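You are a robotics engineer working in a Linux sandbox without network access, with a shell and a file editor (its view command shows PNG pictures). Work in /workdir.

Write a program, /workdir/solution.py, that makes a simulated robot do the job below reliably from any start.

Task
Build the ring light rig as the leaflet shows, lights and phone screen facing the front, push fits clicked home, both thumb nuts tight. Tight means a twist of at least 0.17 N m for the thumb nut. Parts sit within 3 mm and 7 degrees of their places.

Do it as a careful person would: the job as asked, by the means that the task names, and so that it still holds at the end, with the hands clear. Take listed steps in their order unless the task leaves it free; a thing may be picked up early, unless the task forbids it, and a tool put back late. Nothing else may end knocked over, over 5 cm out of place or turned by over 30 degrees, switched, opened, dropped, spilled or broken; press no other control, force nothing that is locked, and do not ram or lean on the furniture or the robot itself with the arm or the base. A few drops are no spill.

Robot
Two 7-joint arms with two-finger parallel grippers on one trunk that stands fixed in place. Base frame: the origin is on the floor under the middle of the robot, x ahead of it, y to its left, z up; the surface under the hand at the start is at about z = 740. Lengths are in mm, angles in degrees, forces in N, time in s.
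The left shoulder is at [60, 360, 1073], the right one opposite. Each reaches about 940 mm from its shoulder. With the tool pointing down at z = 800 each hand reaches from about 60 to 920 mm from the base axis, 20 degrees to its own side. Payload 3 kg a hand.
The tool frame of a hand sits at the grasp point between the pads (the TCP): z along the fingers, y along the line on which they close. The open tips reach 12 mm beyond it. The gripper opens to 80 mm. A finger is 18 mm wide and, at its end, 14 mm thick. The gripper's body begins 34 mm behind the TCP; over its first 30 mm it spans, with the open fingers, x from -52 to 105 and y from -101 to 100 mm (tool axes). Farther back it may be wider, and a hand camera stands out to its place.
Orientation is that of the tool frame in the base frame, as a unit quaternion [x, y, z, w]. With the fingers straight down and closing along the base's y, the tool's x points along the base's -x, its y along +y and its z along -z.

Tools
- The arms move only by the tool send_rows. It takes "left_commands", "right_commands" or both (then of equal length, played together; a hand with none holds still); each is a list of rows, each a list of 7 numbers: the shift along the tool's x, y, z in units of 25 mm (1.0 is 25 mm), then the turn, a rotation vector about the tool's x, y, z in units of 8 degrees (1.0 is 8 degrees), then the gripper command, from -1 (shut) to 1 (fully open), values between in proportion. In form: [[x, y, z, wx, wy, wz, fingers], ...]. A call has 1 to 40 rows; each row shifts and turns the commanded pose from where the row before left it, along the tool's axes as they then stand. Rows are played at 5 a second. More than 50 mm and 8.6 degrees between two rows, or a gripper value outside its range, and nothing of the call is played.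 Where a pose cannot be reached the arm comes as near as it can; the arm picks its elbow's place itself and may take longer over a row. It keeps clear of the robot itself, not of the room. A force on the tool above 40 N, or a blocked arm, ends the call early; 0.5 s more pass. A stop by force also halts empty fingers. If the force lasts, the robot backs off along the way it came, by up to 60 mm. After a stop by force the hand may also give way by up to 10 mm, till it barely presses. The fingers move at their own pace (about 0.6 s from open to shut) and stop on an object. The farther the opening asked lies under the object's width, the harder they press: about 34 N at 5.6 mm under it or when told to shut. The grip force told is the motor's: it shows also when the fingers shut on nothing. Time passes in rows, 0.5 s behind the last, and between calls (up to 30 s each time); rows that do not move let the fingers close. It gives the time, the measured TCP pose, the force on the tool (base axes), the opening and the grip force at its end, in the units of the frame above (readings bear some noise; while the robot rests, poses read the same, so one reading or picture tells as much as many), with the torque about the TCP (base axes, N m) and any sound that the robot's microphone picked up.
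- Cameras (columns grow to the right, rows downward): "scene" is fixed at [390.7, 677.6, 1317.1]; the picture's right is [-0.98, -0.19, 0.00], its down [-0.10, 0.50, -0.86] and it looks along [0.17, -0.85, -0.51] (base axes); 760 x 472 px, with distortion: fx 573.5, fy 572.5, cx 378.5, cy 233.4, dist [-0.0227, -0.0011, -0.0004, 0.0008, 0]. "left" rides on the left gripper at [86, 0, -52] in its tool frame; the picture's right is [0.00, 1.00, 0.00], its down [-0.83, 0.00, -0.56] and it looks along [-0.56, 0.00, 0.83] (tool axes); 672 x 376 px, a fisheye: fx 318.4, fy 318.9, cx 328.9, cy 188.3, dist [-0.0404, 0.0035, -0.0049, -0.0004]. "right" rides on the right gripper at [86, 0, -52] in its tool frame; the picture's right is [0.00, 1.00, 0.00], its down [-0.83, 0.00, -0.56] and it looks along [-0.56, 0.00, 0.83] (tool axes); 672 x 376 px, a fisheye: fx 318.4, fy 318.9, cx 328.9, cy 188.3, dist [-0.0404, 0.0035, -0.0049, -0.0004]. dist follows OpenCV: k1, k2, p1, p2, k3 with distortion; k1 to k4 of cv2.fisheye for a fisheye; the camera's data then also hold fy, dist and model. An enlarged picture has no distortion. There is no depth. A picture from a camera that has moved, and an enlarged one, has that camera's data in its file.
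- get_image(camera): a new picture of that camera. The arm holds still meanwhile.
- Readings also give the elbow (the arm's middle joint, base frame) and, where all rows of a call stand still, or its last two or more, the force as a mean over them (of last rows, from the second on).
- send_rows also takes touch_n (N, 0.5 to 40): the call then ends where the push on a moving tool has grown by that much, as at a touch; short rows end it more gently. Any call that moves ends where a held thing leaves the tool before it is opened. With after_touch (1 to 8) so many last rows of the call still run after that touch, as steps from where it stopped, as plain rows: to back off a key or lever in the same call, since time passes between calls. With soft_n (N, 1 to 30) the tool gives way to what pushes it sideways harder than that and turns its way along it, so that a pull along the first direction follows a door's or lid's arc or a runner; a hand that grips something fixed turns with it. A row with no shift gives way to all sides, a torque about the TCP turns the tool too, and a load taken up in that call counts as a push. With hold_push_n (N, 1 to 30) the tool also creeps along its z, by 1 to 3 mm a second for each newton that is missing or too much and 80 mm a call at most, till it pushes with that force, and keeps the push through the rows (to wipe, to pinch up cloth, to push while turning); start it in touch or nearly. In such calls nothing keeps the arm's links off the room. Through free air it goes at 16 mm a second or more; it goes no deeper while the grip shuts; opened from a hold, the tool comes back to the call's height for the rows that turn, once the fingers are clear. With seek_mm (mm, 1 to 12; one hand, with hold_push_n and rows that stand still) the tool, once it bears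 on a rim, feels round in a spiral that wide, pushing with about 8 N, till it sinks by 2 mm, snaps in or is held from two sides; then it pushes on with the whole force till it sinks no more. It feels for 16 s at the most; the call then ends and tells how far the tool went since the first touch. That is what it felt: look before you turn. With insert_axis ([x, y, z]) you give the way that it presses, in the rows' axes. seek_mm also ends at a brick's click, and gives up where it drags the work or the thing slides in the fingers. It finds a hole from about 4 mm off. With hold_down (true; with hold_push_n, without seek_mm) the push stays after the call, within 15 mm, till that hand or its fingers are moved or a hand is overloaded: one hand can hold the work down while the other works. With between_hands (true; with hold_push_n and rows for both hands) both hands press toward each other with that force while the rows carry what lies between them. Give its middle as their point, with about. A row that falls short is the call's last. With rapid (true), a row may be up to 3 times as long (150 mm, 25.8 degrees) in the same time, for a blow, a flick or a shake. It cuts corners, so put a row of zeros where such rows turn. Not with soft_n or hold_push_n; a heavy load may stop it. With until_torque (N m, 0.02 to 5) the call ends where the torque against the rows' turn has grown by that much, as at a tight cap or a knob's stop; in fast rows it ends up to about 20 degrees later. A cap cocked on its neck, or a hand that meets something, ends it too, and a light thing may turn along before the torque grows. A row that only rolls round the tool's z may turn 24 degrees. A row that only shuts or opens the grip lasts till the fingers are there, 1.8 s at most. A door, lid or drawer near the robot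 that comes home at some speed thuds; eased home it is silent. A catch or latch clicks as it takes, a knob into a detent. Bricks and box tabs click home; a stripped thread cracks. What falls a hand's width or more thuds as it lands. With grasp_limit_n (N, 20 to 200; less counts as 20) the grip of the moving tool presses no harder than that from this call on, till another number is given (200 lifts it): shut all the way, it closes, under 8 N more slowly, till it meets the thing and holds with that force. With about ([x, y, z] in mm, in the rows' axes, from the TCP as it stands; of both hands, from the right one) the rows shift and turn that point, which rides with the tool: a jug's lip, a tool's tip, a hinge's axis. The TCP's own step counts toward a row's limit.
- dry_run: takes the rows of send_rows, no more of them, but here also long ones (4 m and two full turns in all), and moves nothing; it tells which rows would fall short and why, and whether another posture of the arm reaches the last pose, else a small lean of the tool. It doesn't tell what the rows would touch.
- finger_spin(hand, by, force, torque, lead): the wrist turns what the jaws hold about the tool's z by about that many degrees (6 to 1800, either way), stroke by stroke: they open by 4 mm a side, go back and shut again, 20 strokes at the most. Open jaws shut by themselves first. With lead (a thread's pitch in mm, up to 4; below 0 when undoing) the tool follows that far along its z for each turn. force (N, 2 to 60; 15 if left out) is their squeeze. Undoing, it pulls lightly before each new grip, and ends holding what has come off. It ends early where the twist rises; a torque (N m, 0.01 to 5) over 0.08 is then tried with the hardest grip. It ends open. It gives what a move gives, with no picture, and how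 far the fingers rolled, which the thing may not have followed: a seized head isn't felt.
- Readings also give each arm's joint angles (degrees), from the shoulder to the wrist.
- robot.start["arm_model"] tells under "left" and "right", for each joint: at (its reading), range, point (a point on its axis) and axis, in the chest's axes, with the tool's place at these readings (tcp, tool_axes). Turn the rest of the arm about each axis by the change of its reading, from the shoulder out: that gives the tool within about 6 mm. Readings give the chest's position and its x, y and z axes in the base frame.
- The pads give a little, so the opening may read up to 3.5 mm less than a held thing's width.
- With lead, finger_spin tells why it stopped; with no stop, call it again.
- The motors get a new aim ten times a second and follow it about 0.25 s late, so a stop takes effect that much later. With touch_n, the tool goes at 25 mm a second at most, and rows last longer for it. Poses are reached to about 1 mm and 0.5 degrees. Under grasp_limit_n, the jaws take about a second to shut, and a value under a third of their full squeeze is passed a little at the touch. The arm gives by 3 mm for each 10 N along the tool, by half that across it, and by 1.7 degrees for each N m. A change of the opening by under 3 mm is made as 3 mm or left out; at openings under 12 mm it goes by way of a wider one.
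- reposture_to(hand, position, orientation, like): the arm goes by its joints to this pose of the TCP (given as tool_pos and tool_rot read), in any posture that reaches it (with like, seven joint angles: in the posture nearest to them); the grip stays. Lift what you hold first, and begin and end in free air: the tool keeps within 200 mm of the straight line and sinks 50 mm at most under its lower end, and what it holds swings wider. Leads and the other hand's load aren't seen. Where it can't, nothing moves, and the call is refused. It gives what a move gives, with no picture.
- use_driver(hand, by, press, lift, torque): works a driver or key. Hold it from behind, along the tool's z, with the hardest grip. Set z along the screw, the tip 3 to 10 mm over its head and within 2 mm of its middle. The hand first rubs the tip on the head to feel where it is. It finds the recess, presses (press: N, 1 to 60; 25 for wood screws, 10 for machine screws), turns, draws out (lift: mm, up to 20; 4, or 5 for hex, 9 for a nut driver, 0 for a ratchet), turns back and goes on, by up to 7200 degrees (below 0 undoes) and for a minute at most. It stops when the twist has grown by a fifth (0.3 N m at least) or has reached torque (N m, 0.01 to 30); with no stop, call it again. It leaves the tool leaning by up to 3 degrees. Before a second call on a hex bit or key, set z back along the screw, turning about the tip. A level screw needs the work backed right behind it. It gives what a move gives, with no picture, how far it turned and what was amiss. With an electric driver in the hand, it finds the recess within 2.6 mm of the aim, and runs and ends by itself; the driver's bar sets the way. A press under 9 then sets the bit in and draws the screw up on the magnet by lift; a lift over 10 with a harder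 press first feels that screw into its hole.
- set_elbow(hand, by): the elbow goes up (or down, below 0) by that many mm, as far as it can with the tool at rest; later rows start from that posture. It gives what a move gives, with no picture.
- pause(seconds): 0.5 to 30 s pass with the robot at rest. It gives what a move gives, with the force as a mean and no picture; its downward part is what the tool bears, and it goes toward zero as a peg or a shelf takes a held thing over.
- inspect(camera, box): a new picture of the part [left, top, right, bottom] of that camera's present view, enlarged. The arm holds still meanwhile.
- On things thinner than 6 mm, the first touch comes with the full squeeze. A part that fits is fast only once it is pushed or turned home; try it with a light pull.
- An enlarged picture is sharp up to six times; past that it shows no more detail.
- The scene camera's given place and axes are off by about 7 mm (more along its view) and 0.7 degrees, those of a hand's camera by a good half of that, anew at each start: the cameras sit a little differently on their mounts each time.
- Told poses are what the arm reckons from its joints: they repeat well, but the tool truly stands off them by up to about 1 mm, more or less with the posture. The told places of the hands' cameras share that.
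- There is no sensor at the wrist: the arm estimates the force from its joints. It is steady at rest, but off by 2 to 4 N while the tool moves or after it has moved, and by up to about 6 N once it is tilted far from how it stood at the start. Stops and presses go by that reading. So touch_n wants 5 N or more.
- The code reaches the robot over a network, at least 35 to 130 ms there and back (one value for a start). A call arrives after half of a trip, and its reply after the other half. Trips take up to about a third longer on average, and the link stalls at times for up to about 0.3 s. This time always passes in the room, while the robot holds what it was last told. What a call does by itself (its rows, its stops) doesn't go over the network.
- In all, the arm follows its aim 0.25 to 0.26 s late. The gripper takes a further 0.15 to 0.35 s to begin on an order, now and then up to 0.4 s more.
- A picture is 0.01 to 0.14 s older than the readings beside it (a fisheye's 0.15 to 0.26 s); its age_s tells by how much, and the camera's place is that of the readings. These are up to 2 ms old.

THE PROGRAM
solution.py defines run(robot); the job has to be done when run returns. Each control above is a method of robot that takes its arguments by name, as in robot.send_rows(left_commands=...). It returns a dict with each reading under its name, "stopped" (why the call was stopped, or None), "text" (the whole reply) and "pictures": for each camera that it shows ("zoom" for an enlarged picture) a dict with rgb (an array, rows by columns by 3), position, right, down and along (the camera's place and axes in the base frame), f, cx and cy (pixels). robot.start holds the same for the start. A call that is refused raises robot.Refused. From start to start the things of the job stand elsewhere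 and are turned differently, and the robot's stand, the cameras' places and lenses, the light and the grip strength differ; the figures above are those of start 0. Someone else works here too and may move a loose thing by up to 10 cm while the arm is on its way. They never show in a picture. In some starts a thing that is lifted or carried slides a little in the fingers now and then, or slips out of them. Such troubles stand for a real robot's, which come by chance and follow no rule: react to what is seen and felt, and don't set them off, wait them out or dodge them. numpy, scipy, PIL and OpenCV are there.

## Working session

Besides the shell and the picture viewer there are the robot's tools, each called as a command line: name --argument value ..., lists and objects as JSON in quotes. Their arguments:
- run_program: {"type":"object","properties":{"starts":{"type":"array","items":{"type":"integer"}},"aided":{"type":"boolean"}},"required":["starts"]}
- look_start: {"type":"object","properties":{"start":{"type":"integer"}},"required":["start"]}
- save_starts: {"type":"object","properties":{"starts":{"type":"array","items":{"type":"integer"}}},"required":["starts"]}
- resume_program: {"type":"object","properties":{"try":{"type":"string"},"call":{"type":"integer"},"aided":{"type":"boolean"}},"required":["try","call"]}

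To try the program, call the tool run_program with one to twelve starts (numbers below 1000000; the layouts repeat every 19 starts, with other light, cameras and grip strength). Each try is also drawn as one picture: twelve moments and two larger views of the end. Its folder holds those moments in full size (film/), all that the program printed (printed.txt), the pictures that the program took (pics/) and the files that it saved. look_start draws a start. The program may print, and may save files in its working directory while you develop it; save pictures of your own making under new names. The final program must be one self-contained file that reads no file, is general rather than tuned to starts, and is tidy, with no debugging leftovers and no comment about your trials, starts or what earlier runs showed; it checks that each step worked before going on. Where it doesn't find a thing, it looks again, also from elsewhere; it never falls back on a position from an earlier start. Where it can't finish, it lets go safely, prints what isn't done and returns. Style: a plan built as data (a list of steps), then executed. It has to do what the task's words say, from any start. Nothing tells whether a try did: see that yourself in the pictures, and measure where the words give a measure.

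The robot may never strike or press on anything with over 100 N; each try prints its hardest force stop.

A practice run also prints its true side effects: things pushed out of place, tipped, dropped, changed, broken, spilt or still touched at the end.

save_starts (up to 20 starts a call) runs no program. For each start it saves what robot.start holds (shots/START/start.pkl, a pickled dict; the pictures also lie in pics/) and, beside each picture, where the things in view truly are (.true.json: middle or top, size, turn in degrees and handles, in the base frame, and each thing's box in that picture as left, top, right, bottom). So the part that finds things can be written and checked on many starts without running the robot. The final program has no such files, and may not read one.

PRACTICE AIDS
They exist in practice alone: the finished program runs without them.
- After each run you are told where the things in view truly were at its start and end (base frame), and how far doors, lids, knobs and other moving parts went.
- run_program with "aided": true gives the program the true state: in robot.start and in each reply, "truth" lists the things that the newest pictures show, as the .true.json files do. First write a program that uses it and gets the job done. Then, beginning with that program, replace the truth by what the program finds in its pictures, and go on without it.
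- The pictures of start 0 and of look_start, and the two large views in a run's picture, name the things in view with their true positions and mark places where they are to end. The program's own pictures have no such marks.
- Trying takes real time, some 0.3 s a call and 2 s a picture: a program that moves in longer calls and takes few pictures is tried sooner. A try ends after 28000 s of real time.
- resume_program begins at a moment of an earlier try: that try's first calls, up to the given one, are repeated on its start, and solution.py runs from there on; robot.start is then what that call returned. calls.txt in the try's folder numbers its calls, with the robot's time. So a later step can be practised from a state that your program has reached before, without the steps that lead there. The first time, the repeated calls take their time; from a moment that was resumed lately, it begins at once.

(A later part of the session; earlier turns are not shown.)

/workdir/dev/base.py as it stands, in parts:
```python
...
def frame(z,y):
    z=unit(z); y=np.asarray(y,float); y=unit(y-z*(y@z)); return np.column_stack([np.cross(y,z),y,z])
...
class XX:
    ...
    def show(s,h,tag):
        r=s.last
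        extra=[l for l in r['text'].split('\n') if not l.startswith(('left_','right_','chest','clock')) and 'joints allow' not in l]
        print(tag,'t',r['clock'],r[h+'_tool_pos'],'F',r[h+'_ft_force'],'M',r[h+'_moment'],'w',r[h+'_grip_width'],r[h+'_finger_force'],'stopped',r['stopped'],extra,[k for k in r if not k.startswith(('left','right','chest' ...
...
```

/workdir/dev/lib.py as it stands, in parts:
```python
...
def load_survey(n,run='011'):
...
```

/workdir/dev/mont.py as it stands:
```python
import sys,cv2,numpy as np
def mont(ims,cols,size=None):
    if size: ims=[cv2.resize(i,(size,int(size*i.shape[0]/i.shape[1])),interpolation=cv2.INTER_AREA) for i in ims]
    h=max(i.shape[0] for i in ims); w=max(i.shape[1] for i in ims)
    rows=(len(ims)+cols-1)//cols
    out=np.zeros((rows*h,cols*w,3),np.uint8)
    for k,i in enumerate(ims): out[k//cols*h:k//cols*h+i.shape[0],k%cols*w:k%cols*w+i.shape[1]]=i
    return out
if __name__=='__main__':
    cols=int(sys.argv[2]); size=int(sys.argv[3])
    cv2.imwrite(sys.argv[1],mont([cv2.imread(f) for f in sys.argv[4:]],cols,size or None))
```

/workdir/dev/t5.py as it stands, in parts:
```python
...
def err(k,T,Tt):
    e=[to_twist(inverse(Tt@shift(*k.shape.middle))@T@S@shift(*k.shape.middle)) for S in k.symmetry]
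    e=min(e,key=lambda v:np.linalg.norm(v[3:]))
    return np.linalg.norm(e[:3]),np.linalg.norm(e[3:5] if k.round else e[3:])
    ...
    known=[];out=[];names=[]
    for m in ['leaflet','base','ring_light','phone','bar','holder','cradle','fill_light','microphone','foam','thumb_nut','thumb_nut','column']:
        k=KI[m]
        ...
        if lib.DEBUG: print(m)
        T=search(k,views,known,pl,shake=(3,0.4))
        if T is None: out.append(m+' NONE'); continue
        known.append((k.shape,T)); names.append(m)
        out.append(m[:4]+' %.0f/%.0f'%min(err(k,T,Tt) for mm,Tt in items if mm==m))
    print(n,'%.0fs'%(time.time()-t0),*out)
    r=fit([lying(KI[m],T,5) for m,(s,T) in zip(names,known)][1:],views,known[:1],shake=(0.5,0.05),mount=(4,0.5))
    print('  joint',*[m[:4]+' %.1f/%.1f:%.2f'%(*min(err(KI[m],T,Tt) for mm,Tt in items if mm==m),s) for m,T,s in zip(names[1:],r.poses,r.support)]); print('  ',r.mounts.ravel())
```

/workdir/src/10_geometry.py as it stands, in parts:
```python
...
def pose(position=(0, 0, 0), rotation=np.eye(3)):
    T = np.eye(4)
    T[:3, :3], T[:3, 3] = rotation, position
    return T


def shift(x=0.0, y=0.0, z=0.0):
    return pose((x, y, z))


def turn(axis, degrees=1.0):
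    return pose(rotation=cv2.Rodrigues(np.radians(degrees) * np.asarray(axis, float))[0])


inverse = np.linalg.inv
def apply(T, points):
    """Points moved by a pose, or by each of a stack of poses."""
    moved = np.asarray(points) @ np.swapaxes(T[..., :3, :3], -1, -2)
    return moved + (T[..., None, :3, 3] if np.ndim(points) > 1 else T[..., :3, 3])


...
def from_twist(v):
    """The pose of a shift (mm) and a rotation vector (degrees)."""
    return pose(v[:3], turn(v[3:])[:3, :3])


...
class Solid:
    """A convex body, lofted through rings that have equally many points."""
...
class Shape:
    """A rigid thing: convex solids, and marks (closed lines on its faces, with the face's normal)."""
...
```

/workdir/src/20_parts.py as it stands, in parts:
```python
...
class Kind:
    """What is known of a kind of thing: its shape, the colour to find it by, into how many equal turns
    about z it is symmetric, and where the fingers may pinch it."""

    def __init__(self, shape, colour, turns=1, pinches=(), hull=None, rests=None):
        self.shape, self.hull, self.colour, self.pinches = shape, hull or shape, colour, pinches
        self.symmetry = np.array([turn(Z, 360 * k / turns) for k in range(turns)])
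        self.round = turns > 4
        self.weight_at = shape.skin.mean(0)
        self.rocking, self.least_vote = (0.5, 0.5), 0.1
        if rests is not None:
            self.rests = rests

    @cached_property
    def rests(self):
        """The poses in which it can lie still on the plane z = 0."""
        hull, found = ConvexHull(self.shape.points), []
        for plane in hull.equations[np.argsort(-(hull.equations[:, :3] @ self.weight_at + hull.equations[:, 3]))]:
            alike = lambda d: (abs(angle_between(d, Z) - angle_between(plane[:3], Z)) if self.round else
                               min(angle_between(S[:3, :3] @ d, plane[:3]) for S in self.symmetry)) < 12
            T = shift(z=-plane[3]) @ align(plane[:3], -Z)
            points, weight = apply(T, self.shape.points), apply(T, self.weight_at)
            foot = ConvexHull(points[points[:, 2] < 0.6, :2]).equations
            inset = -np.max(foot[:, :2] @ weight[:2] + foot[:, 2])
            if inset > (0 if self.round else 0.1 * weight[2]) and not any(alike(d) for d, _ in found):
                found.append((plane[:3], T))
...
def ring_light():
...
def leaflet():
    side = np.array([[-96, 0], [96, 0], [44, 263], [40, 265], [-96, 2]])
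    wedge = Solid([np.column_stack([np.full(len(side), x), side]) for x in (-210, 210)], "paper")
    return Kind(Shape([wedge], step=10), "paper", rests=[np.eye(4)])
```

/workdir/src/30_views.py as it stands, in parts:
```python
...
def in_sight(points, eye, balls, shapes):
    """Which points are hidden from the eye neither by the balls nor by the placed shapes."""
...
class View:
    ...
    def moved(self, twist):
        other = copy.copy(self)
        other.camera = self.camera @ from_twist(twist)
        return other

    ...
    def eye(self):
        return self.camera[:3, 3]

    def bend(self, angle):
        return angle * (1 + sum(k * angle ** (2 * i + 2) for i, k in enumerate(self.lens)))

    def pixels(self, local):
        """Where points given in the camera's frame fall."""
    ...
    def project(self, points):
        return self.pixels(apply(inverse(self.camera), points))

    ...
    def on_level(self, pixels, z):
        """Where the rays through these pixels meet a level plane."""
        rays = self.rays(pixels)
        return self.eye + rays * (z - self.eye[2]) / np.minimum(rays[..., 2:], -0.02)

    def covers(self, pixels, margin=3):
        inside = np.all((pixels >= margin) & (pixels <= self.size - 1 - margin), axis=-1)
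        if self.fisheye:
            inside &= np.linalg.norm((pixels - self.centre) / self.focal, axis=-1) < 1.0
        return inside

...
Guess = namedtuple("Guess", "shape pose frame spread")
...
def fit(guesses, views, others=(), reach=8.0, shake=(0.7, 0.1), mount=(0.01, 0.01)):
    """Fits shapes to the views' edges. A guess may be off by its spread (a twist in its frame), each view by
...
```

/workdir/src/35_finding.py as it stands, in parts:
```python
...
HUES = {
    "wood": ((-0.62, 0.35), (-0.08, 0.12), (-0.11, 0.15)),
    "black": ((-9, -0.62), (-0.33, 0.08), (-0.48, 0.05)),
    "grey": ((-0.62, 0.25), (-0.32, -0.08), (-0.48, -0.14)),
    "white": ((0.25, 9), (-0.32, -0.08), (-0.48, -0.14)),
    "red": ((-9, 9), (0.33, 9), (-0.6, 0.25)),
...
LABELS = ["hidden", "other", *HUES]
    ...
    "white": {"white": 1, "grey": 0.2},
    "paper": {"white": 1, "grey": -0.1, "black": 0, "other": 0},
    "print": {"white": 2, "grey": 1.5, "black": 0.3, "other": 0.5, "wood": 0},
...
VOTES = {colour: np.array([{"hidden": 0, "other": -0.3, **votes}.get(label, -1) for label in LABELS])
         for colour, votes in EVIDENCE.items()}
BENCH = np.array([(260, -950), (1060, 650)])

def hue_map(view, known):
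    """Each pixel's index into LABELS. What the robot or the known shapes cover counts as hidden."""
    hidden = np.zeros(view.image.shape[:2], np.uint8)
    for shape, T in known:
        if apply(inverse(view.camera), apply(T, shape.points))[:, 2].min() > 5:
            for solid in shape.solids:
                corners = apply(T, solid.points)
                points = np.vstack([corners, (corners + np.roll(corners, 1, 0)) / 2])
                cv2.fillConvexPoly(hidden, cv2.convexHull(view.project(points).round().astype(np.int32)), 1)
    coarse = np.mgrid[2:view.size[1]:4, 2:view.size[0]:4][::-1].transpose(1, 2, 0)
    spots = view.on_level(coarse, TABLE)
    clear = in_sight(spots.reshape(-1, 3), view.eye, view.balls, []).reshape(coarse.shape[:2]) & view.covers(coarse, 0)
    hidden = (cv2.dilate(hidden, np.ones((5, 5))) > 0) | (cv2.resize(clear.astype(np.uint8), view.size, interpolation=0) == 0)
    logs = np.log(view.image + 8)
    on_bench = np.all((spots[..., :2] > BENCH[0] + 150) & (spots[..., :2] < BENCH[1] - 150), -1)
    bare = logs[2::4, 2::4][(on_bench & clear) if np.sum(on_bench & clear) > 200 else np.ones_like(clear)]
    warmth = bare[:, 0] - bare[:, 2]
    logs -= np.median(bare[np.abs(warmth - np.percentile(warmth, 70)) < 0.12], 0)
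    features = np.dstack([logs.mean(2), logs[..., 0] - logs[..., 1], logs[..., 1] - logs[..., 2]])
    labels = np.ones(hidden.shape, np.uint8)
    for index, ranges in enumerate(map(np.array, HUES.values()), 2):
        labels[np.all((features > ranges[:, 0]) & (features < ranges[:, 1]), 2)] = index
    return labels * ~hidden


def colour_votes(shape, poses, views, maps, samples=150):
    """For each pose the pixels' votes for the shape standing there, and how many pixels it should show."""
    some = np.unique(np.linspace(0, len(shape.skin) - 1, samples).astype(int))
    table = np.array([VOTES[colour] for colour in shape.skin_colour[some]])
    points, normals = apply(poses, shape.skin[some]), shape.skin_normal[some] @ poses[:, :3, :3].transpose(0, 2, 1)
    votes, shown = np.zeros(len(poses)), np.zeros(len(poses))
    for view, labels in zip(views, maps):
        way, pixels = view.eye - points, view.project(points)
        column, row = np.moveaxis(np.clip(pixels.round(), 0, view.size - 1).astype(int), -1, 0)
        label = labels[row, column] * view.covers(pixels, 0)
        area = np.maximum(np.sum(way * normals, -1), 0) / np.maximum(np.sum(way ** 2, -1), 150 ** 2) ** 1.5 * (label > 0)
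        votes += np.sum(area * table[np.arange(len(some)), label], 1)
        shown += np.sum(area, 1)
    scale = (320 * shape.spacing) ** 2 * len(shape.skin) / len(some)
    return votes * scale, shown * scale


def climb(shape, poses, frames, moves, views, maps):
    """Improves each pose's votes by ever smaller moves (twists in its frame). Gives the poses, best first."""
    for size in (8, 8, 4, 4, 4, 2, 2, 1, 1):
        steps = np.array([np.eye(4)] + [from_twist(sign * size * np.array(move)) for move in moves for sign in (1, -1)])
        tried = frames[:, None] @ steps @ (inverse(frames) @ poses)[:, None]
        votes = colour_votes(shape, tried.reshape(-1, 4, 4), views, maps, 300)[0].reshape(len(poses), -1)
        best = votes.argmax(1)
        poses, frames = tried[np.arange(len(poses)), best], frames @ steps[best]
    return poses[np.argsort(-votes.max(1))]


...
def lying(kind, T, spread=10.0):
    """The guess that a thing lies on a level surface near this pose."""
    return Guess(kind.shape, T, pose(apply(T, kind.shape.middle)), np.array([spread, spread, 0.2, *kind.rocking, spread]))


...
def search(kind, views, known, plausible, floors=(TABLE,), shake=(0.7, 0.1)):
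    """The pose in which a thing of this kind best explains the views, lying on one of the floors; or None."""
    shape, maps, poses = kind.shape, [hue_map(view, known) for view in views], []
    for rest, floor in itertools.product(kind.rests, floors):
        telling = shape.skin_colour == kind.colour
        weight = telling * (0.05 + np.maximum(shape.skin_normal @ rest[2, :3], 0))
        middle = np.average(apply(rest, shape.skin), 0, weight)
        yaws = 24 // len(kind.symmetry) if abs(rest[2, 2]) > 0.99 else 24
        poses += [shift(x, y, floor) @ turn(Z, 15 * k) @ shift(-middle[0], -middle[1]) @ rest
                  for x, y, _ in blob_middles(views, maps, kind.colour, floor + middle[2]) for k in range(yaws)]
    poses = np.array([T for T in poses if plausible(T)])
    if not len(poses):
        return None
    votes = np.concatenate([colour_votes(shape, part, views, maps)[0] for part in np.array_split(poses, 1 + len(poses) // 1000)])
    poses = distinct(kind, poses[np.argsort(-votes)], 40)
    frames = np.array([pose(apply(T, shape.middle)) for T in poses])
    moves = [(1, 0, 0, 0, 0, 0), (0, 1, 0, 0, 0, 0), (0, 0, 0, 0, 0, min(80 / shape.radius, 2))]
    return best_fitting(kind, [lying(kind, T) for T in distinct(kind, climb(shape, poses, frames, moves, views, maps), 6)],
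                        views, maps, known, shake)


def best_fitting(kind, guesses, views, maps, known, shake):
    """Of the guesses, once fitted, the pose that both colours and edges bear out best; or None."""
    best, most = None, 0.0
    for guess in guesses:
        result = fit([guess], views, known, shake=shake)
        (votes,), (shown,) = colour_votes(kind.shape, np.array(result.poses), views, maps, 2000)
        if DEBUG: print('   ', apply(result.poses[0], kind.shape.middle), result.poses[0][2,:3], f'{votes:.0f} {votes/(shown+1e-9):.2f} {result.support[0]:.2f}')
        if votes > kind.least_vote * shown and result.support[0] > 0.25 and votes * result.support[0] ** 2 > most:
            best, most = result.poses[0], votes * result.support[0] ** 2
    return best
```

View /workdir/dev/m1.png

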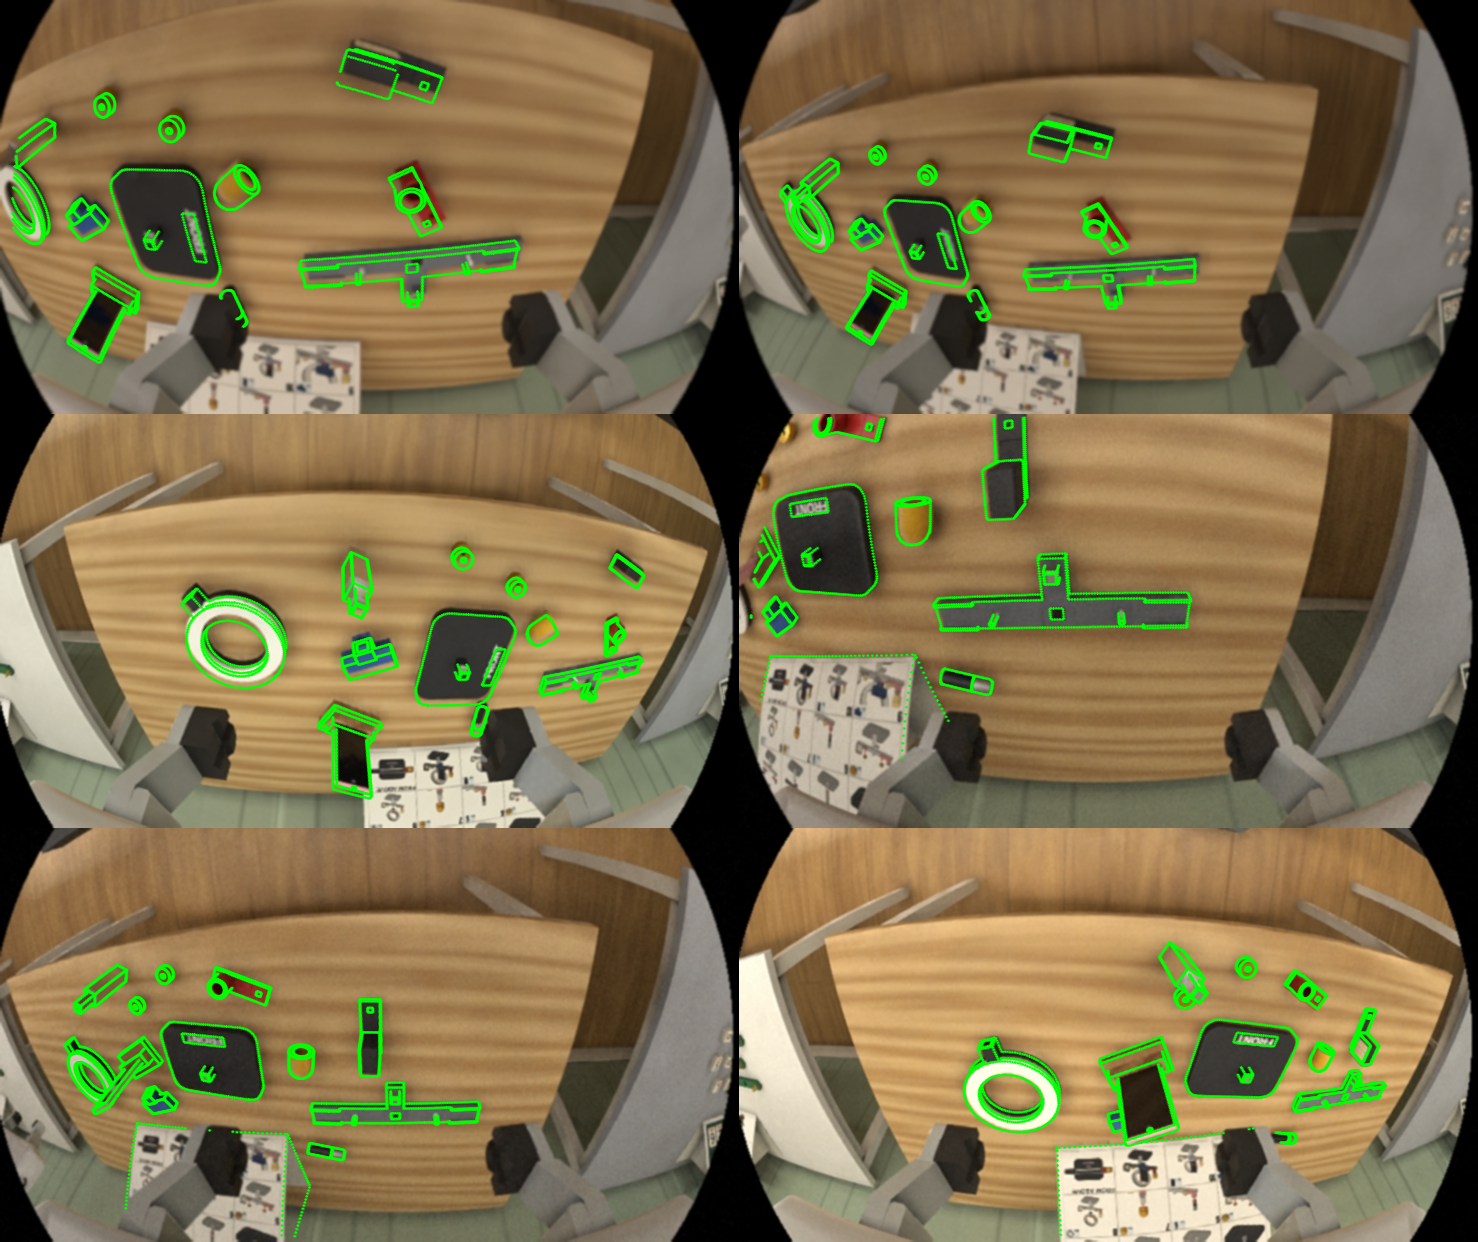

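```bash
cd /workdir && python3 - <<'E'
s=open('src/20_parts.py').read()
s=s.replace('''    side = np.array([[-96, 0], [96, 0], [44, 263], [40, 265], [-96, 2]])
    wedge = Solid([np.column_stack([np.full(len(side), x), side]) for x in (-210, 210)], "paper")
    return Kind(Shape([wedge], step=10), "paper", rests=[np.eye(4)])''','''    prism = lambda side, colour: Solid([[(x, y, z) for y, z in side] for x in (-210, 210)], colour)
    sheet, stand = [(-96, 0), (-95, 0), (41, 265), (40, 265)], [(-95, 0), (96, 0), (41, 265)]
    return Kind(Shape([prism(sheet, "paper")], step=8), "paper", rests=[np.eye(4)],
                hull=Shape([prism(sheet, "paper"), prism(stand, "paper")], step=20))''')
open('src/20_parts.py','w').write(s)
s=open('src/35_finding.py').read()
s=s.replace('"paper": {"white": 1, "grey": -0.1,','"paper": {"white": 1, "grey": 0.2,')
s=s.replace('''def hue_map(view, known):
    """Each pixel's index into LABELS. What the robot or the known shapes cover counts as hidden."""
    hidden = np.zeros(view.image.shape[:2], np.uint8)
    for shape, T in known:
        if apply(inverse(view.camera), apply(T, shape.points))[:, 2].min() > 5:
            for solid in shape.solids:
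                corners = apply(T, solid.points)
                points = np.vstack([corners, (corners + np.roll(corners, 1, 0)) / 2])
                cv2.fillConvexPoly(hidden, cv2.convexHull(view.project(points).round().astype(np.int32)), 1)
''','''def silhouette(view, shapes):
    mask = np.zeros(view.image.shape[:2], np.uint8)
    for shape, T in shapes:
        for solid in shape.solids:
            corners = apply(inverse(view.camera) @ T, solid.points)
            points = np.vstack([corners, (corners + np.roll(corners, 1, 0)) / 2])
            points = points[points[:, 2] > 5]
            if len(points):
                cv2.fillConvexPoly(mask, cv2.convexHull(view.pixels(points).round().astype(np.int32)), 1)
    return mask


def hue_map(view, known):
    """Each pixel's index into LABELS. What the robot or the known shapes cover counts as hidden, and grey that
    stretches on far beyond any part's size as other."""
    hidden = silhouette(view, known)
''').replace('''    return labels * ~hidden
''','''    labels *= ~hidden
    _, patches = cv2.connectedComponents((labels == LABELS.index("grey")).astype(np.uint8))
    for patch in np.flatnonzero(np.bincount(patches[2::4, 2::4].ravel()) > 30)[1:]:
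        if np.ptp(spots[patches[2::4, 2::4] == patch], axis=0).max() > 600:
            labels[patches == patch] = LABELS.index("other")
    return labels
''').replace("frames = np.array([pose(apply(T, shape.middle)) for T in poses])","frames = np.array([pose(apply(T, kind.weight_at)) for T in poses])")
s=s.replace("colour_votes(shape, part, views, maps)[0] for part in np.array_split(poses, 1 + len(poses) // 1000)])","colour_votes(shape, part, views, maps, 300)[0] for part in np.array_split(poses, 1 + len(poses) // 300)])").replace("views, maps, 300)[0].reshape","views, maps, 600)[0].reshape").replace("samples=150","samples")
s=s.replace('''        if DEBUG:''','''        votes -= overflow(kind, result.poses[0], views, maps)
        if DEBUG:''')
s=s.replace('''def best_fitting(''','''def overflow(kind, T, views, maps):
    """How many pixels of the thing's colour lie just outside its outline, weighed as in colour_votes."""
    total = 0.0
    for view, labels in zip(views, maps):
        far = np.linalg.norm(apply(T, kind.shape.middle) - view.eye)
        away = cv2.distanceTransform(1 - silhouette(view, [(kind.shape, T)]), cv2.DIST_L2, 3) * far / view.focal[0]
        halo = labels[(away > 3) & (away < 15)]
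        total += np.sum(VOTES[kind.colour][halo] >= 1) * (320 / view.focal[0] * min(far / 150, 1)) ** 2
    return total


def best_fitting(''')
open('src/35_finding.py','w').write(s)
s=open('dev/t5.py').read()
s=s.replace("['leaflet','base',","['base','leaflet',").replace("shake=(3,0.4))","shake=(3,0.4) if m=='base' else (1,0.15))")
s=s.replace("        known.append(","""        if m=='base':
            r=fit([lying(k,T)],views,shake=(0.5,0.05),mount=(4,0.5)); T=r.poses[0]; print(r.mounts.ravel())
            views=[v.moved(r.mounts[SIDES.index(v.side)]) for v in views]
        known.append(""").replace("min(err(k,T,Tt) for mm,Tt in items if mm==m))\n","min([err(k,T,Tt) for mm,Tt in items if mm==m] or [(-1,-1)]))\n")
s=s.replace("for m,(s,T) in zip(names,known)][1:],views,known[:1],shake=(0.5,0.05),mount=(4,0.5))","for m,(s,T) in zip(names,known) if m!='leaflet'],views,known[1:2],reach=4,shake=(0.5,0.05),mount=(4,0.5))").replace("zip(names[1:],","zip([m for m in names if m!='leaflet'],")
open('dev/t5.py','w').write(s)
E
cd dev && (python3 t5.py 0 1 2 3 4 > o1.txt 2>&1 & python3 t5.py 5 6 7 8 9 > o2.txt 2>&1; wait; cat o1.txt o2.txt)
```

```text
[-1.67  1.95  2.28 -0.78 -0.43 -0.27  2.64  0.94 -0.83 -0.7  -0.32  0.24]
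0 59s base 2/0 leaf -1/-1 ring 2/0 phon 5/0 bar 1/1 hold 1/1 crad 2/0 fill 2/1 micr 2/1 foam 1/2 thum 1/0 thum 1/0 colu 1/0
  joint base 1.9/0.7:0.67 ring 2.0/0.3:0.65 phon 1.4/0.4:0.44 bar 1.2/0.6:0.55 hold 1.8/0.9:0.50 crad 1.7/0.6:0.64 fill 1.9/0.6:0.64 micr 1.4/0.6:0.72 foam 1.3/1.6:0.38 thum 1.5/0.1:0.63 thum 2.1/0.1:0.61 colu 2.0/0.3:0.50
   [-0.97  2.99 -0.11  0.27  0.06  0.32  0.6   1.81 -0.5   0.16 -0.07 -0.22]
[-0.38 -1.68  3.35 -0.29 -0.06 -0.19  2.21 -0.59  0.46 -0.29  0.19  0.73]
1 63s base 1/1 leaf -1/-1 ring 24/124 phon 2/1 bar 1/0 hold 2/0 crad 1/1 fill 2/1 micr 1/0 foam 1/2 thum 2/0 thum 2/0 colu 427/94
  joint base 0.9/1.2:0.68 ring 24.7/124.4:0.55 phon 1.1/0.5:0.47 bar 1.6/0.5:0.58 hold 1.0/0.7:0.49 crad 0.6/0.8:0.62 fill 2.5/0.7:0.60 micr 1.2/0.9:0.59 foam 1.4/2.5:0.30 thum 0.9/0.2:0.57 thum 0.5/0.2:0.56 colu 423.3/93.7:0.31
   [ 0.04  1.51 -0.6   0.18 -0.01  0.04  0.47  0.54  0.3   0.02 -0.02 -0.27]
[ 2.14 -1.49 -7.15 -0.81  0.32 -0.26  4.48  0.17  1.01 -0.5   0.26  0.07]
2 63s base 0/1 leaf -1/-1 ring 17/86 phon 2/1 bar 1/0 hold 1/1 crad 2/0 fill 1/1 micr 1/1 foam 1/2 thum 1/0 thum 2/0 colu 491/90
  joint base 0.9/0.8:0.68 ring 17.6/86.7:0.60 phon 1.1/0.8:0.52 bar 1.5/0.5:0.58 hold 1.8/0.8:0.53 crad 2.2/0.4:0.63 fill 1.7/1.1:0.62 micr 0.6/1.1:0.62 foam 1.4/1.3:0.47 thum 1.8/0.0:0.69 thum 2.3/0.1:0.65 colu 490.4/90.1:0.28
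   [-0.97  2.4  -2.09  0.22  0.08  0.27 -0.4   3.66  0.65  0.39  0.06 -0.19]
[ 4.2  -4.1   2.87 -0.15 -0.21 -0.29  0.86 -2.79  1.79 -0.14 -0.03  0.08]
3 47s base 2/1 leaf 161/0 ring 27/148 phon 11/14 bar 1/0 hold 1/0 crad 1/0 fill 1/1 micr 1/1 foam 1/3 thum 1/0 thum 1/0 colu 500/98
  joint base 0.8/0.7:0.69 ring 27.2/148.0:0.64 phon 5.3/7.0:0.31 bar 0.9/0.5:0.60 hold 0.4/0.3:0.56 crad 1.2/0.2:0.63 fill 1.3/0.7:0.62 micr 1.1/1.0:0.69 foam 1.0/0.9:0.32 thum 0.5/0.2:0.66 thum 0.7/0.2:0.66 colu 497.4/98.3:0.31
   [ 0.45  2.17 -0.87  0.19 -0.06  0.19 -0.64  0.95 -0.1   0.08  0.09 -0.1 ]
[ 0.32 -2.45  1.52 -0.25 -0.04 -0.08  3.86  0.82  4.07 -0.26  0.04 -0.07]
4 58s base 1/1 leaf -1/-1 ring 26/138 phon 12/15 bar 1/0 hold 2/1 crad 1/1 fill 1/1 micr 1/1 foam 1/3 thum 0/0 thum 0/0 column NONE
  joint base 0.4/0.9:0.71 ring 25.3/139.5:0.58 phon 8.0/13.8:0.32 bar 1.1/0.2:0.62 hold 1.8/0.5:0.55 crad 1.1/0.9:0.70 fill 1.4/1.0:0.65 micr 1.5/0.7:0.60 foam 1.2/1.7:0.43 thum 0.7/0.1:0.66 thum 0.8/0.1:0.68
   [ 1.23  1.85 -0.68  0.16 -0.15  0.28 -0.24  1.84  0.47  0.2   0.03 -0.05]
[ 0.48 -0.24 -3.79  0.07 -0.07 -0.13 -0.6  -1.02 -7.49 -0.06 -0.03 -0.44]
5 68s base 1/0 leaflet NONE ring 20/103 phon 3/0 bar 1/0 hold 1/0 crad 1/0 fill 1/1 micr 1/0 foam 1/2 thum 1/0 thum 1/0 colu 421/95
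  joint base 0.5/0.7:0.66 ring 20.3/103.2:0.63 phon 0.8/0.3:0.45 bar 1.7/0.2:0.57 hold 1.3/0.5:0.56 crad 0.9/0.3:0.66 fill 2.1/0.9:0.64 micr 1.2/0.5:0.69 foam 1.7/0.7:0.43 thum 1.0/0.2:0.65 thum 1.2/0.1:0.62 colu 421.3/94.9:0.26
   [-1.32  4.08 -1.29  0.43  0.13  0.2   1.29  2.57 -0.75  0.29 -0.11 -0.05]
[ 1.   -0.54  0.07 -0.32 -0.11 -0.15 -1.87  3.86  0.11 -0.51 -0.17 -0.24]
6 62s base 1/1 leaf 163/1 ring 26/132 phon 2/1 bar 1/0 hold 1/1 crad 1/0 fill 0/0 micr 1/1 foam 1/3 thum 1/0 thum 0/0 colu 442/91
  joint base 0.4/0.5:0.66 ring 25.6/131.9:0.60 phon 1.0/0.4:0.48 bar 0.5/0.6:0.60 hold 0.6/0.6:0.59 crad 0.9/0.6:0.70 fill 0.6/0.2:0.67 micr 0.3/0.6:0.71 foam 0.5/2.1:0.43 thum 0.5/0.1:0.71 thum 0.8/0.1:0.67 colu 447.3/91.4:0.29
   [-0.26  1.61 -0.62  0.2   0.03  0.13 -0.2  -0.78  0.35 -0.12  0.04 -0.01]
[ 0.36 -2.48 -2.17 -0.26  0.26 -0.05  1.3  -0.29  0.51 -0.28  0.16  0.18]
7 61s base 2/0 leaf 23/2 ring 25/126 phon 3/1 bar 2/1 hold 2/0 crad 1/1 fill 2/1 micr 2/0 foam 2/2 thum 1/0 thum 1/0 colu 1/1
  joint base 0.9/0.6:0.67 ring 24.8/126.7:0.59 phon 1.0/0.2:0.48 bar 1.4/1.0:0.57 hold 1.5/0.5:0.53 crad 0.7/0.7:0.64 fill 1.4/0.8:0.59 micr 1.1/0.2:0.66 foam 1.4/1.7:0.41 thum 0.5/0.1:0.56 thum 0.9/0.1:0.65 colu 0.3/0.4:0.53
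   [-0.42  2.74 -1.53  0.23 -0.01  0.27  0.8   0.62  0.01  0.02 -0.07 -0.11]
[-1.76  0.74  5.43 -0.23  0.27 -0.2   2.42  1.15 -8.32 -0.01 -0.28 -0.15]
8 53s base 2/0 leaf -1/-1 ring 24/113 phon 3/1 bar 1/0 hold 1/0 crad 1/1 fill 1/1 micr 1/1 foam 1/1 thum 1/0 thum 0/0 colu 488/97
  joint base 0.7/0.5:0.70 ring 23.7/113.5:0.61 phon 1.7/0.4:0.48 bar 1.5/0.4:0.61 hold 0.4/0.2:0.55 crad 0.5/1.0:0.65 fill 1.7/1.1:0.66 micr 0.9/0.5:0.69 foam 0.8/0.5:0.43 thum 0.3/0.0:0.67 thum 0.5/0.1:0.66 colu 486.4/97.9:0.35
   [-0.19  2.68 -0.24  0.26 -0.03  0.29 -0.5   2.32 -0.14  0.22  0.07 -0.02]
[-0.77 -3.06 -2.31 -0.35  0.1  -0.52  0.05  1.39 -1.52 -0.35 -0.39  0.14]
9 59s base 3/1 leaflet NONE ring 26/162 phon 1/1 bar 1/1 hold 1/1 crad 1/0 fill 0/1 micr 1/0 foam 2/2 thum 1/0 thum 1/0 colu 461/90
  joint base 0.7/0.8:0.67 ring 26.1/161.3:0.57 phon 1.0/1.1:0.46 bar 0.8/0.5:0.58 hold 1.0/0.7:0.51 crad 1.2/0.5:0.63 fill 1.6/1.2:0.58 micr 0.4/0.4:0.65 foam 2.1/3.0:0.35 thum 0.8/0.1:0.58 thum 0.8/0.2:0.58 colu 457.5/89.4:0.24
   [ 2.09  5.31 -0.05  0.48 -0.23  0.48 -0.03  1.04 -0.26  0.09  0.06 -0.29]
```

```bash
cd /workdir/dev && (python3 t5.py 3 -v > o1.txt 2>&1 & python3 t5.py 9 -v > o2.txt 2>&1; wait; for f in o1.txt o2.txt; do grep -A6 -E '^(leaflet|ring_light|phone|column)' $f; done); python3 -c "
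from lib import *
for n in (3,9):
    st,v,tr=load_survey(n); print([(t['name'],t['centre'],t['yaw']) for t in tr if t['name'] in('leaflet','ring light','pink phone','square column')])
k=ring_light(); s=k.shape; print(len(s.skin),(s.skin[:,2]<26).sum(), k.weight_at)"
```

```text
leaflet
    [ 956.3  -425.7   872.54] [-0.01 -0.    1.  ] 11462 0.21 0.34
    [ 977.17 -403.77  872.51] [0.01 0.   1.  ] 7293 0.18 0.15
    [ 894.87 -208.89  872.51] [ 0. -0.  1.] 635 0.01 0.10
    [ 891.51 -324.71  872.52] [ 0. -0.  1.] -8754 -0.09 0.12
    [ 882.2  -147.71  872.51] [0.01 0.01 1.  ] -9803 -0.15 0.10
    [ 886.02 -295.69  872.5 ] [0. 0. 1.] -10322 -0.10 0.16
ring_light
    [ 696.72 -607.64  752.09] [ 0.   -1.   -0.01] 17790 0.73 0.64
    [ 708.53 -601.47  752.09] [-0.   -1.   -0.01] 17831 0.74 0.64
    [ 710.55 -594.14  752.09] [-0.01 -1.   -0.  ] 17549 0.71 0.64
    [784.48 480.43 751.95] [-0.01  1.    0.  ] -357 -0.02 0.15
    [804.06 480.21 751.96] [0. 1. 0.] -103 -0.01 0.15
    [782.43 466.19 751.95] [-0.    1.   -0.01] -436 -0.03 0.14
phone
    [ 788.53 -443.94  822.96] [0.   0.01 1.  ] 1472 0.24 0.30
    [ 802.27 -426.76  822.94] [ 0.01 -0.    1.  ] -480 -0.09 0.25
    [1038.3  -112.58  744.44] [-0.  1.  0.] -375 -0.20 0.31
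    [1033.55 -101.91  744.43] [ 0.  1. -0.] -342 -0.20 0.31
    [1049.36  -90.07  744.41] [0.01 1.   0.  ] -398 -0.26 0.27
    [1041.38  -97.09  744.45] [-0.    1.   -0.01] -403 -0.27 0.39
--
column
    [ 946.78 -176.09  802.04] [0.   0.01 1.  ] 837 0.29 0.26
    [ 953.52 -129.12  751.98] [ 0.  1. -0.] 1411 0.54 0.30
    [ 947.51 -157.09  802.04] [ 0. -0.  1.] 206 0.08 0.24
    [ 952.41 -133.54  751.99] [-0.  1.  0.] 1352 0.54 0.29
    [ 998.56 -168.9   801.93] [-0.01  0.    1.  ] 231 0.09 0.24
    [ 949.39 -163.38  751.98] [-0.    1.   -0.01] 1372 0.55 0.33
leaflet
    [ 905.06 -266.32  872.48] [ 0.01 -0.    1.  ] 16372 0.18 0.11
    [ 933.4  -365.88  872.48] [ 0. -0.  1.] 16583 0.26 0.15
    [ 896.97 -279.22  872.51] [0.01 0.   1.  ] 11660 0.12 0.12
    [ 871.19 -134.65  872.53] [0.01 0.   1.  ] 5529 0.07 0.15
    [ 892.66 -261.05  872.48] [ 0. -0.  1.] 10543 0.15 0.16
    [ 912.86 -132.32  872.48] [-0.    0.01  1.  ] 13828 0.18 0.19
ring_light
    [ 676.9  -568.91  752.09] [-0.   -1.   -0.01] 17012 0.73 0.59
    [ 684.04 -561.86  752.09] [-0.01 -1.   -0.  ] 17110 0.73 0.59
    [ 660.57 -549.81  752.08] [ 0.   -1.    0.01] 16821 0.70 0.56
    [ 671.65 -543.51  752.07] [-0.   -1.    0.01] 16849 0.71 0.56
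    [ 879.88 -177.77  832.47] [-0.  0.  1.] 4657 0.29 0.17
    [ 963.4  -152.43  752.  ] [ 0.   -1.   -0.01] 2178 0.22 0.22
phone
    [ 741.37 -390.91  822.76] [-0.    0.01  1.  ] 3788 0.30 0.49
    [ 261.09 -276.89  822.99] [0.   0.01 1.  ] -14 -0.01 0.09
    [ 754.35 -389.79  823.  ] [-0.01  0.    1.  ] -531 -0.05 0.27
    [1079.78 -251.61  744.48] [0.01 1.   0.  ] -200 -0.08 0.18
    [1083.54 -267.46  744.46] [-0.  1.  0.] -250 -0.10 0.21
    [1082.41 -256.53  744.46] [-0.    1.    0.01] -279 -0.12 0.21
--
column
    [ 897.15 -166.44  751.98] [-0.    1.    0.01] 1416 0.33 0.26
    [ 897.2  -166.2   752.02] [0.   1.   0.02] 1506 0.35 0.26
    [ 890.01 -197.65  751.99] [ 0.    1.   -0.01] 1373 0.32 0.25
    [ 891.44 -197.2   802.04] [ 0.01 -0.01  1.  ] 94 0.02 0.23
    [ 897.64 -203.03  752.02] [ 0.  1. -0.] 674 0.16 0.24
    [ 906.45 -187.44  751.96] [ 0.  1. -0.] 654 0.16 0.23
[('pink phone', [778.0, -444.0, 823.0], -79.0), ('square column', [487.0, -346.0, 802.0], -65.0), ('ring light', [683.0, -593.0, 752.0], -90.0), ('leaflet', [1008.0, -273.0, 873.0], -101.0)]
[('pink phone', [741.0, -390.0, 823.0], -87.0), ('square column', [485.0, -366.0, 802.0], -118.0), ('ring light', [659.0, -554.0, 752.0], -95.0)]
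1234 85 [ 0.09 -0.06 99.49]
```

```bash
cd /workdir && python3 - <<'E'
s=open('src/35_finding.py').read()
i=s.index('def hue_map(')
s=s[:i]+'''def hue_map(view):
    """Each pixel's index into LABELS. The robot counts as hidden, and grey that outstretches any part as other."""
    coarse = np.mgrid[2:view.size[1]:4, 2:view.size[0]:4][::-1].transpose(1, 2, 0)
    spots = view.on_level(coarse, TABLE)
    clear = in_sight(spots.reshape(-1, 3), view.eye, view.balls, []).reshape(coarse.shape[:2]) & view.covers(coarse, 0)
    on_bench = clear & np.all((spots[..., :2] > BENCH[0] + 150) & (spots[..., :2] < BENCH[1] - 150), -1)
    logs = np.log(view.image + 8)
    bare = logs[2::4, 2::4][on_bench | (on_bench.sum() < 200)]
    warmth = bare[:, 0] - bare[:, 2]
    logs -= np.median(bare[np.abs(warmth - np.percentile(warmth, 70, method="nearest")) < 0.12], 0)
    features = np.dstack([logs.mean(2), logs[..., 0] - logs[..., 1], logs[..., 1] - logs[..., 2]])
    labels = np.ones(features.shape[:2], np.uint8)
    for index, ranges in enumerate(map(np.array, HUES.values()), 2):
        labels[np.all((features > ranges[:, 0]) & (features < ranges[:, 1]), 2)] = index
    labels *= cv2.resize(clear.astype(np.uint8), view.size, interpolation=cv2.INTER_NEAREST)
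    _, patches = cv2.connectedComponents((labels == LABELS.index("grey")).astype(np.uint8))
    for patch in np.flatnonzero(np.bincount(patches[2::4, 2::4].ravel()) > 30)[1:]:
        if np.ptp(spots[patches[2::4, 2::4] == patch], axis=0).max() > 600:
            labels[patches == patch] = LABELS.index("other")
    return labels


def lying(kind, T, spread=10.0):
    """The guess that a thing lies on a level surface near this pose."""
    return Guess(kind.shape, T, pose(apply(T, kind.shape.middle)), np.array([spread, spread, 0.2, 0.5, 0.5, spread]))


class Search:
    """Looks for one kind of thing in those parts of some views that the known shapes do not cover."""

    def __init__(self, kind, views, known):
        self.kind, self.shape, self.views, self.known = kind, kind.shape, views, known
        self.maps = [view.hues * (1 - cv2.dilate(silhouette(view, known), np.ones((5, 5)))) for view in views]
        self.table = np.array([VOTES[colour] for colour in self.shape.skin_colour])

    def votes(self, poses, samples):
        """For each pose the pixels' votes for the thing standing there, and how many pixels it should show."""
        if len(poses) * samples > 100000:
            return np.hstack([self.votes(half, samples) for half in np.array_split(poses, 2)])
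        shape = self.shape
        some = np.unique(np.linspace(0, len(shape.skin) - 1, samples).astype(int))
        points, normals = apply(poses, shape.skin[some]), shape.skin_normal[some] @ poses[:, :3, :3].transpose(0, 2, 1)
        total = np.zeros((2, len(poses)))
        for view, labels in zip(self.views, self.maps):
            way = view.eye - points
            facing = np.einsum("ijk,ijk->ij", way, normals)
            row, sample = np.nonzero(facing > 0)
            pixels = view.project(points[row, sample])
            label = labels[tuple(np.clip(pixels + 0.5, 0, view.size - 1).astype(int).T[::-1])] * view.covers(pixels, 0)
            far = np.linalg.norm(way[row, sample], axis=1)
            area = facing[row, sample] / far / np.maximum(far, 150) ** 2 * (label > 0)
            total += [np.bincount(row, weight, len(poses)) for weight in (area * self.table[some[sample], label], area)]
        return total * (320 * shape.spacing) ** 2 * len(shape.skin) / len(some)

    def overflow(self, T):
        """How many pixels of the thing's colours lie just outside its outline, weighed as its votes are."""
        total, own = 0.0, self.table.max(0) >= 1
        for view, labels in zip(self.views, self.maps):
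            far = np.linalg.norm(apply(T, self.shape.middle) - view.eye)
            away = cv2.distanceTransform(1 - silhouette(view, [(self.shape, T)]), cv2.DIST_L2, 3) * far / view.focal[0]
            total += np.sum(own[labels[(away > 4) & (away < 15)]]) * (320 / view.focal[0] * min(far / 150, 1)) ** 2
        return total

    def patches(self, colour, height):
        """Where the patches of a colour would lie if they were at this height."""
        found = []
        for view, labels in zip(self.views, self.maps):
            mask = cv2.morphologyEx((VOTES[colour][labels] >= 1).astype(np.uint8), cv2.MORPH_OPEN, np.ones((3, 3)))
            _, _, stats, middles = cv2.connectedComponentsWithStats(mask)
            found += list(view.on_level(middles[1:][stats[1:, cv2.CC_STAT_AREA] > 12], height))
        found = np.reshape(found, (-1, 3))
        found = found[np.all((found[:, :2] > BENCH[0]) & (found[:, :2] < BENCH[1]), 1)]
        return found[np.unique(np.round(found / 15), axis=0, return_index=True)[1]]

    def leading(self, poses, count):
        """The indices of the poses with the most votes, leaving out those that are much like a better one."""
        kept, corners = [], np.array(list(itertools.product(*zip(self.shape.low, self.shape.high))))
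        for k in np.argsort(-self.votes(poses, 400)[0]):
            twins = apply(poses[k] @ self.kind.symmetry, corners)[:, None]
            if not kept or np.linalg.norm(twins - apply(poses[kept], corners), axis=3).max(2).min() > 6 + self.shape.radius / 8:
                kept.append(k)
                if len(kept) == count:
                    break
        return kept

    def climb(self, poses, frames, moves):
        """Improves each pose's votes by ever smaller moves, which are twists in its frame."""
        sizes = np.geomspace(4 + self.shape.radius / 8, 1, 4)
        steps = np.array([[np.eye(4)] + [from_twist(sign * size * np.array(move)) for move in moves for sign in (1, -1)]
                          for size in sizes])
        local, frames, stage = inverse(frames) @ poses, frames.copy(), np.zeros(len(poses), int)
        for _ in range(20):
            busy = np.flatnonzero(stage < len(sizes))
            if len(busy):
                tried = frames[busy, None] @ steps[stage[busy]]
                best = self.votes((tried @ local[busy, None]).reshape(-1, 4, 4), 500)[0].reshape(len(busy), -1).argmax(1)
                frames[busy] = tried[np.arange(len(busy)), best]
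                stage[busy] += best == 0
        return frames @ local

    def best(self, guesses, shake=(0.7, 0.1)):
        """Of the guesses, once fitted, the pose that both colours and edges bear out best; or None."""
        found, most = None, 0.0
        for guess in guesses:
            (T,), (support,), _ = fit([guess], self.views, self.known, shake=shake)
            (votes,), (shown,) = self.votes(T[None], 3000)
            merit = (votes - 0.5 * self.overflow(T)) * support ** 2
            if DEBUG: print('   ', apply(T, self.shape.middle), T[2,:3], f'{np.degrees(np.arctan2(T[1,0],T[0,0])):.0f} {votes:.0f} {votes/(shown+1e-9):.2f} {support:.2f} {merit:.0f}')
            if votes > 0.1 * shown and support > 0.22 and merit > most:
                found, most = T, merit
        return found

    def at_rest(self, plausible, floors=(TABLE,), shake=(0.7, 0.1)):
        """The pose of the thing as it lies on one of the floors; or None."""
        shape, poses, pivots = self.shape, [], []
        for rest, floor, colour in itertools.product(self.kind.rests, floors, np.unique(shape.skin_colour)):
            seen = np.maximum(shape.skin_normal @ rest[2, :3] + 0.2, 0)
            if seen[shape.skin_colour == colour].sum() > 0.2 * seen.sum():
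                middle = np.average(apply(rest, shape.skin), 0, seen * (shape.skin_colour == colour))
                yaws = 24 // len(self.kind.symmetry) if abs(rest[2, 2]) > 0.99 else 24
                turned = [turn(Z, 15 * k) @ shift(*-middle) @ rest for k in range(yaws)]
                for spot, T in itertools.product(self.patches(colour, floor + middle[2]), turned):
                    if plausible(pose(spot) @ T):
                        poses.append(pose(spot) @ T)
                        pivots.append(pose(spot))
        if not poses:
            return None
        poses, pivots = np.array(poses), np.array(pivots)
        kept = self.leading(poses, 36)
        poses = self.climb(poses[kept], pivots[kept], np.eye(6)[[0, 1, 5]] * [[1], [1], [min(80 / shape.radius, 2)]])
        return self.best([lying(self.kind, T) for T in poses[self.leading(poses, 5)]], shake)


'''
open('src/35_finding.py','w').write(s)
s=open('src/30_views.py').read()
s=s.replace('''    def bend(self''','''    @cached_property
    def hues(self):
        return hue_map(self)

    def bend(self''')
open('src/30_views.py','w').write(s)
import re
s=open('src/20_parts.py').read()
s=s.replace('''        self.rocking, self.least_vote = (0.5, 0.5), 0.1
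''','').replace('def __init__(self, shape, colour, turns','def __init__(self, shape, turns').replace('self.shape, self.hull, self.colour, self.pinches = shape, hull or shape, colour, pinches','self.shape, self.hull, self.pinches = shape, hull or shape, pinches')
s=s.replace('''its shape, the colour to find it by, into how many equal turns
    about z it is symmetric, and where the fingers may pinch it."""''','''its shape, into how many equal turns about z it is symmetric,
    where the fingers may pinch it, and a hull to keep clear of."""''')
s=re.sub(r'(Kind\(shape|step=\d\)|-1\)\]\)), "(black|steel|grey|red|yellow|blue|pink|wood|paper)",',r'\1,',s)
open('src/20_parts.py','w').write(s)
s=open('dev/t5.py').read()
s=s.replace("search(k,views,known,pl,","Search(k,views,known).at_rest(pl,")
open('dev/t5.py','w').write(s)
E
grep -n "Kind(" src/20_parts.py | cut -c1-170; cd dev && (python3 t5.py 0 1 2 3 4 > o1.txt 2>&1 & python3 t5.py 5 6 7 8 9 > o2.txt 2>&1; wait; cat o1.txt o2.txt | grep -v -E '^ *\[|joint')
```

```text
75:    return Kind(shape, rests=[np.eye(4)], pinches=[Pinch((0, 10, 34), X, 16), Pinch((0, 10, 34), Y, 16)])
80:    return Kind(shape, turns=4, pinches=[
90:    return Kind(Shape(solids, [square_mark(7.3, 12, 1), square_mark(7.3, 0, -1)], step=3),
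97:    return Kind(shape, pinches=[
104:    return Kind(Shape(solids, [square_mark(3.55, 6, 1), square_mark(3.55, 0, -1)]), pinches=[
112:    return Kind(shape, turns=24, pinches=[Pinch((0, 0, 12), X, 25), Pinch((7, 0, 8), Z, 16, 1)])
118:    return Kind(shape, turns=24, pinches=[
125:    return Kind(shape, turns=24, pinches=[Pinch((0, 0, 24), X, 37), Pinch((0, 0, 12), X, 37, 0.5)])
141:    return Kind(shape, pinches=pinches, hull=Shape([stem] + band(16, [((-12, 12), "black")]), step=4))
147:    return Kind(shape, turns=2, pinches=[
154:    kind = Kind(Shape(solids, [(upright(circle(3, 12) + (0, 133), -4.7), -Y)], step=3), pinches=[
162:    return Kind(Shape([box((-50, 50), (-30, 30), (0, 12), "wood"), box((-44, 44), (-13, 13), (12, 30), "wood")], step=3), rests=[np.eye(4)])
168:    return Kind(Shape([prism(sheet, "paper")], step=8), rests=[np.eye(4)],
0 35s base 2/0 leaf -1/-1 ring 2/0 phon 4/0 bar 1/1 hold 1/1 crad 2/0 fill 2/1 micr 2/1 foam 1/2 thum 1/0 thum 1/0 colu 2/0
1 26s base 1/1 leaf -1/-1 ring 0/0 phon 984/160 bar 1/0 hold 2/0 crad 1/1 fill 2/1 micr 1/0 foam 1/2 thum 2/0 thum 2/0 colu 1/2
2 29s base 0/1 leaf -1/-1 ring 1/0 phon 2/1 bar 1/0 hold 1/1 crad 2/0 fill 1/1 micr 1/1 foam 1/2 thum 1/0 thum 2/0 colu 2/0
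3 29s base 2/1 leaf 20/1 ring 2/0 phon 4/1 bar 1/0 hold 1/0 crad 1/0 fill 1/1 micr 1/1 foam 1/2 thum 1/0 thum 1/0 colu 926/92
4 31s base 1/1 leaf -1/-1 ring 1/1 phon 9/1 bar 1/0 hold 2/1 crad 1/1 fill 1/1 micr 1/1 foam 1/3 thum 0/0 thum 0/0 colu 708/91
5 36s base 1/0 leaf 23/2 ring 1/0 phon 3/0 bar 1/0 hold 1/0 crad 1/0 fill 1/1 micr 1/1 foam 1/2 thum 1/0 thum 1/0 colu 1/1
6 27s base 1/1 leaf 23/2 ring 2/0 phon 2/1 bar 1/0 hold 1/1 crad 1/0 fill 0/0 micr 1/1 foam 1/3 thum 1/0 thum 0/0 colu 1/1
7 26s base 2/0 leaf 23/2 ring 1/0 phon 3/1 bar 2/1 hold 2/0 crad 1/1 fill 2/1 micr 2/0 foam 2/2 thum 1/0 thum 1/0 colu 1/1
8 34s base 2/0 leaf -1/-1 ring 2/0 phon 3/1 bar 1/0 hold 1/0 crad 1/1 fill 1/1 micr 1/1 foam 1/1 thum 1/0 thum 0/0 colu 1/0
9 29s base 3/1 leaf -1/-1 ring 1/1 phon 5/1 bar 1/1 hold 0/1 crad 1/0 fill 0/1 micr 1/0 foam 2/2 thum 1/0 thum 1/0 colu 1/0
```

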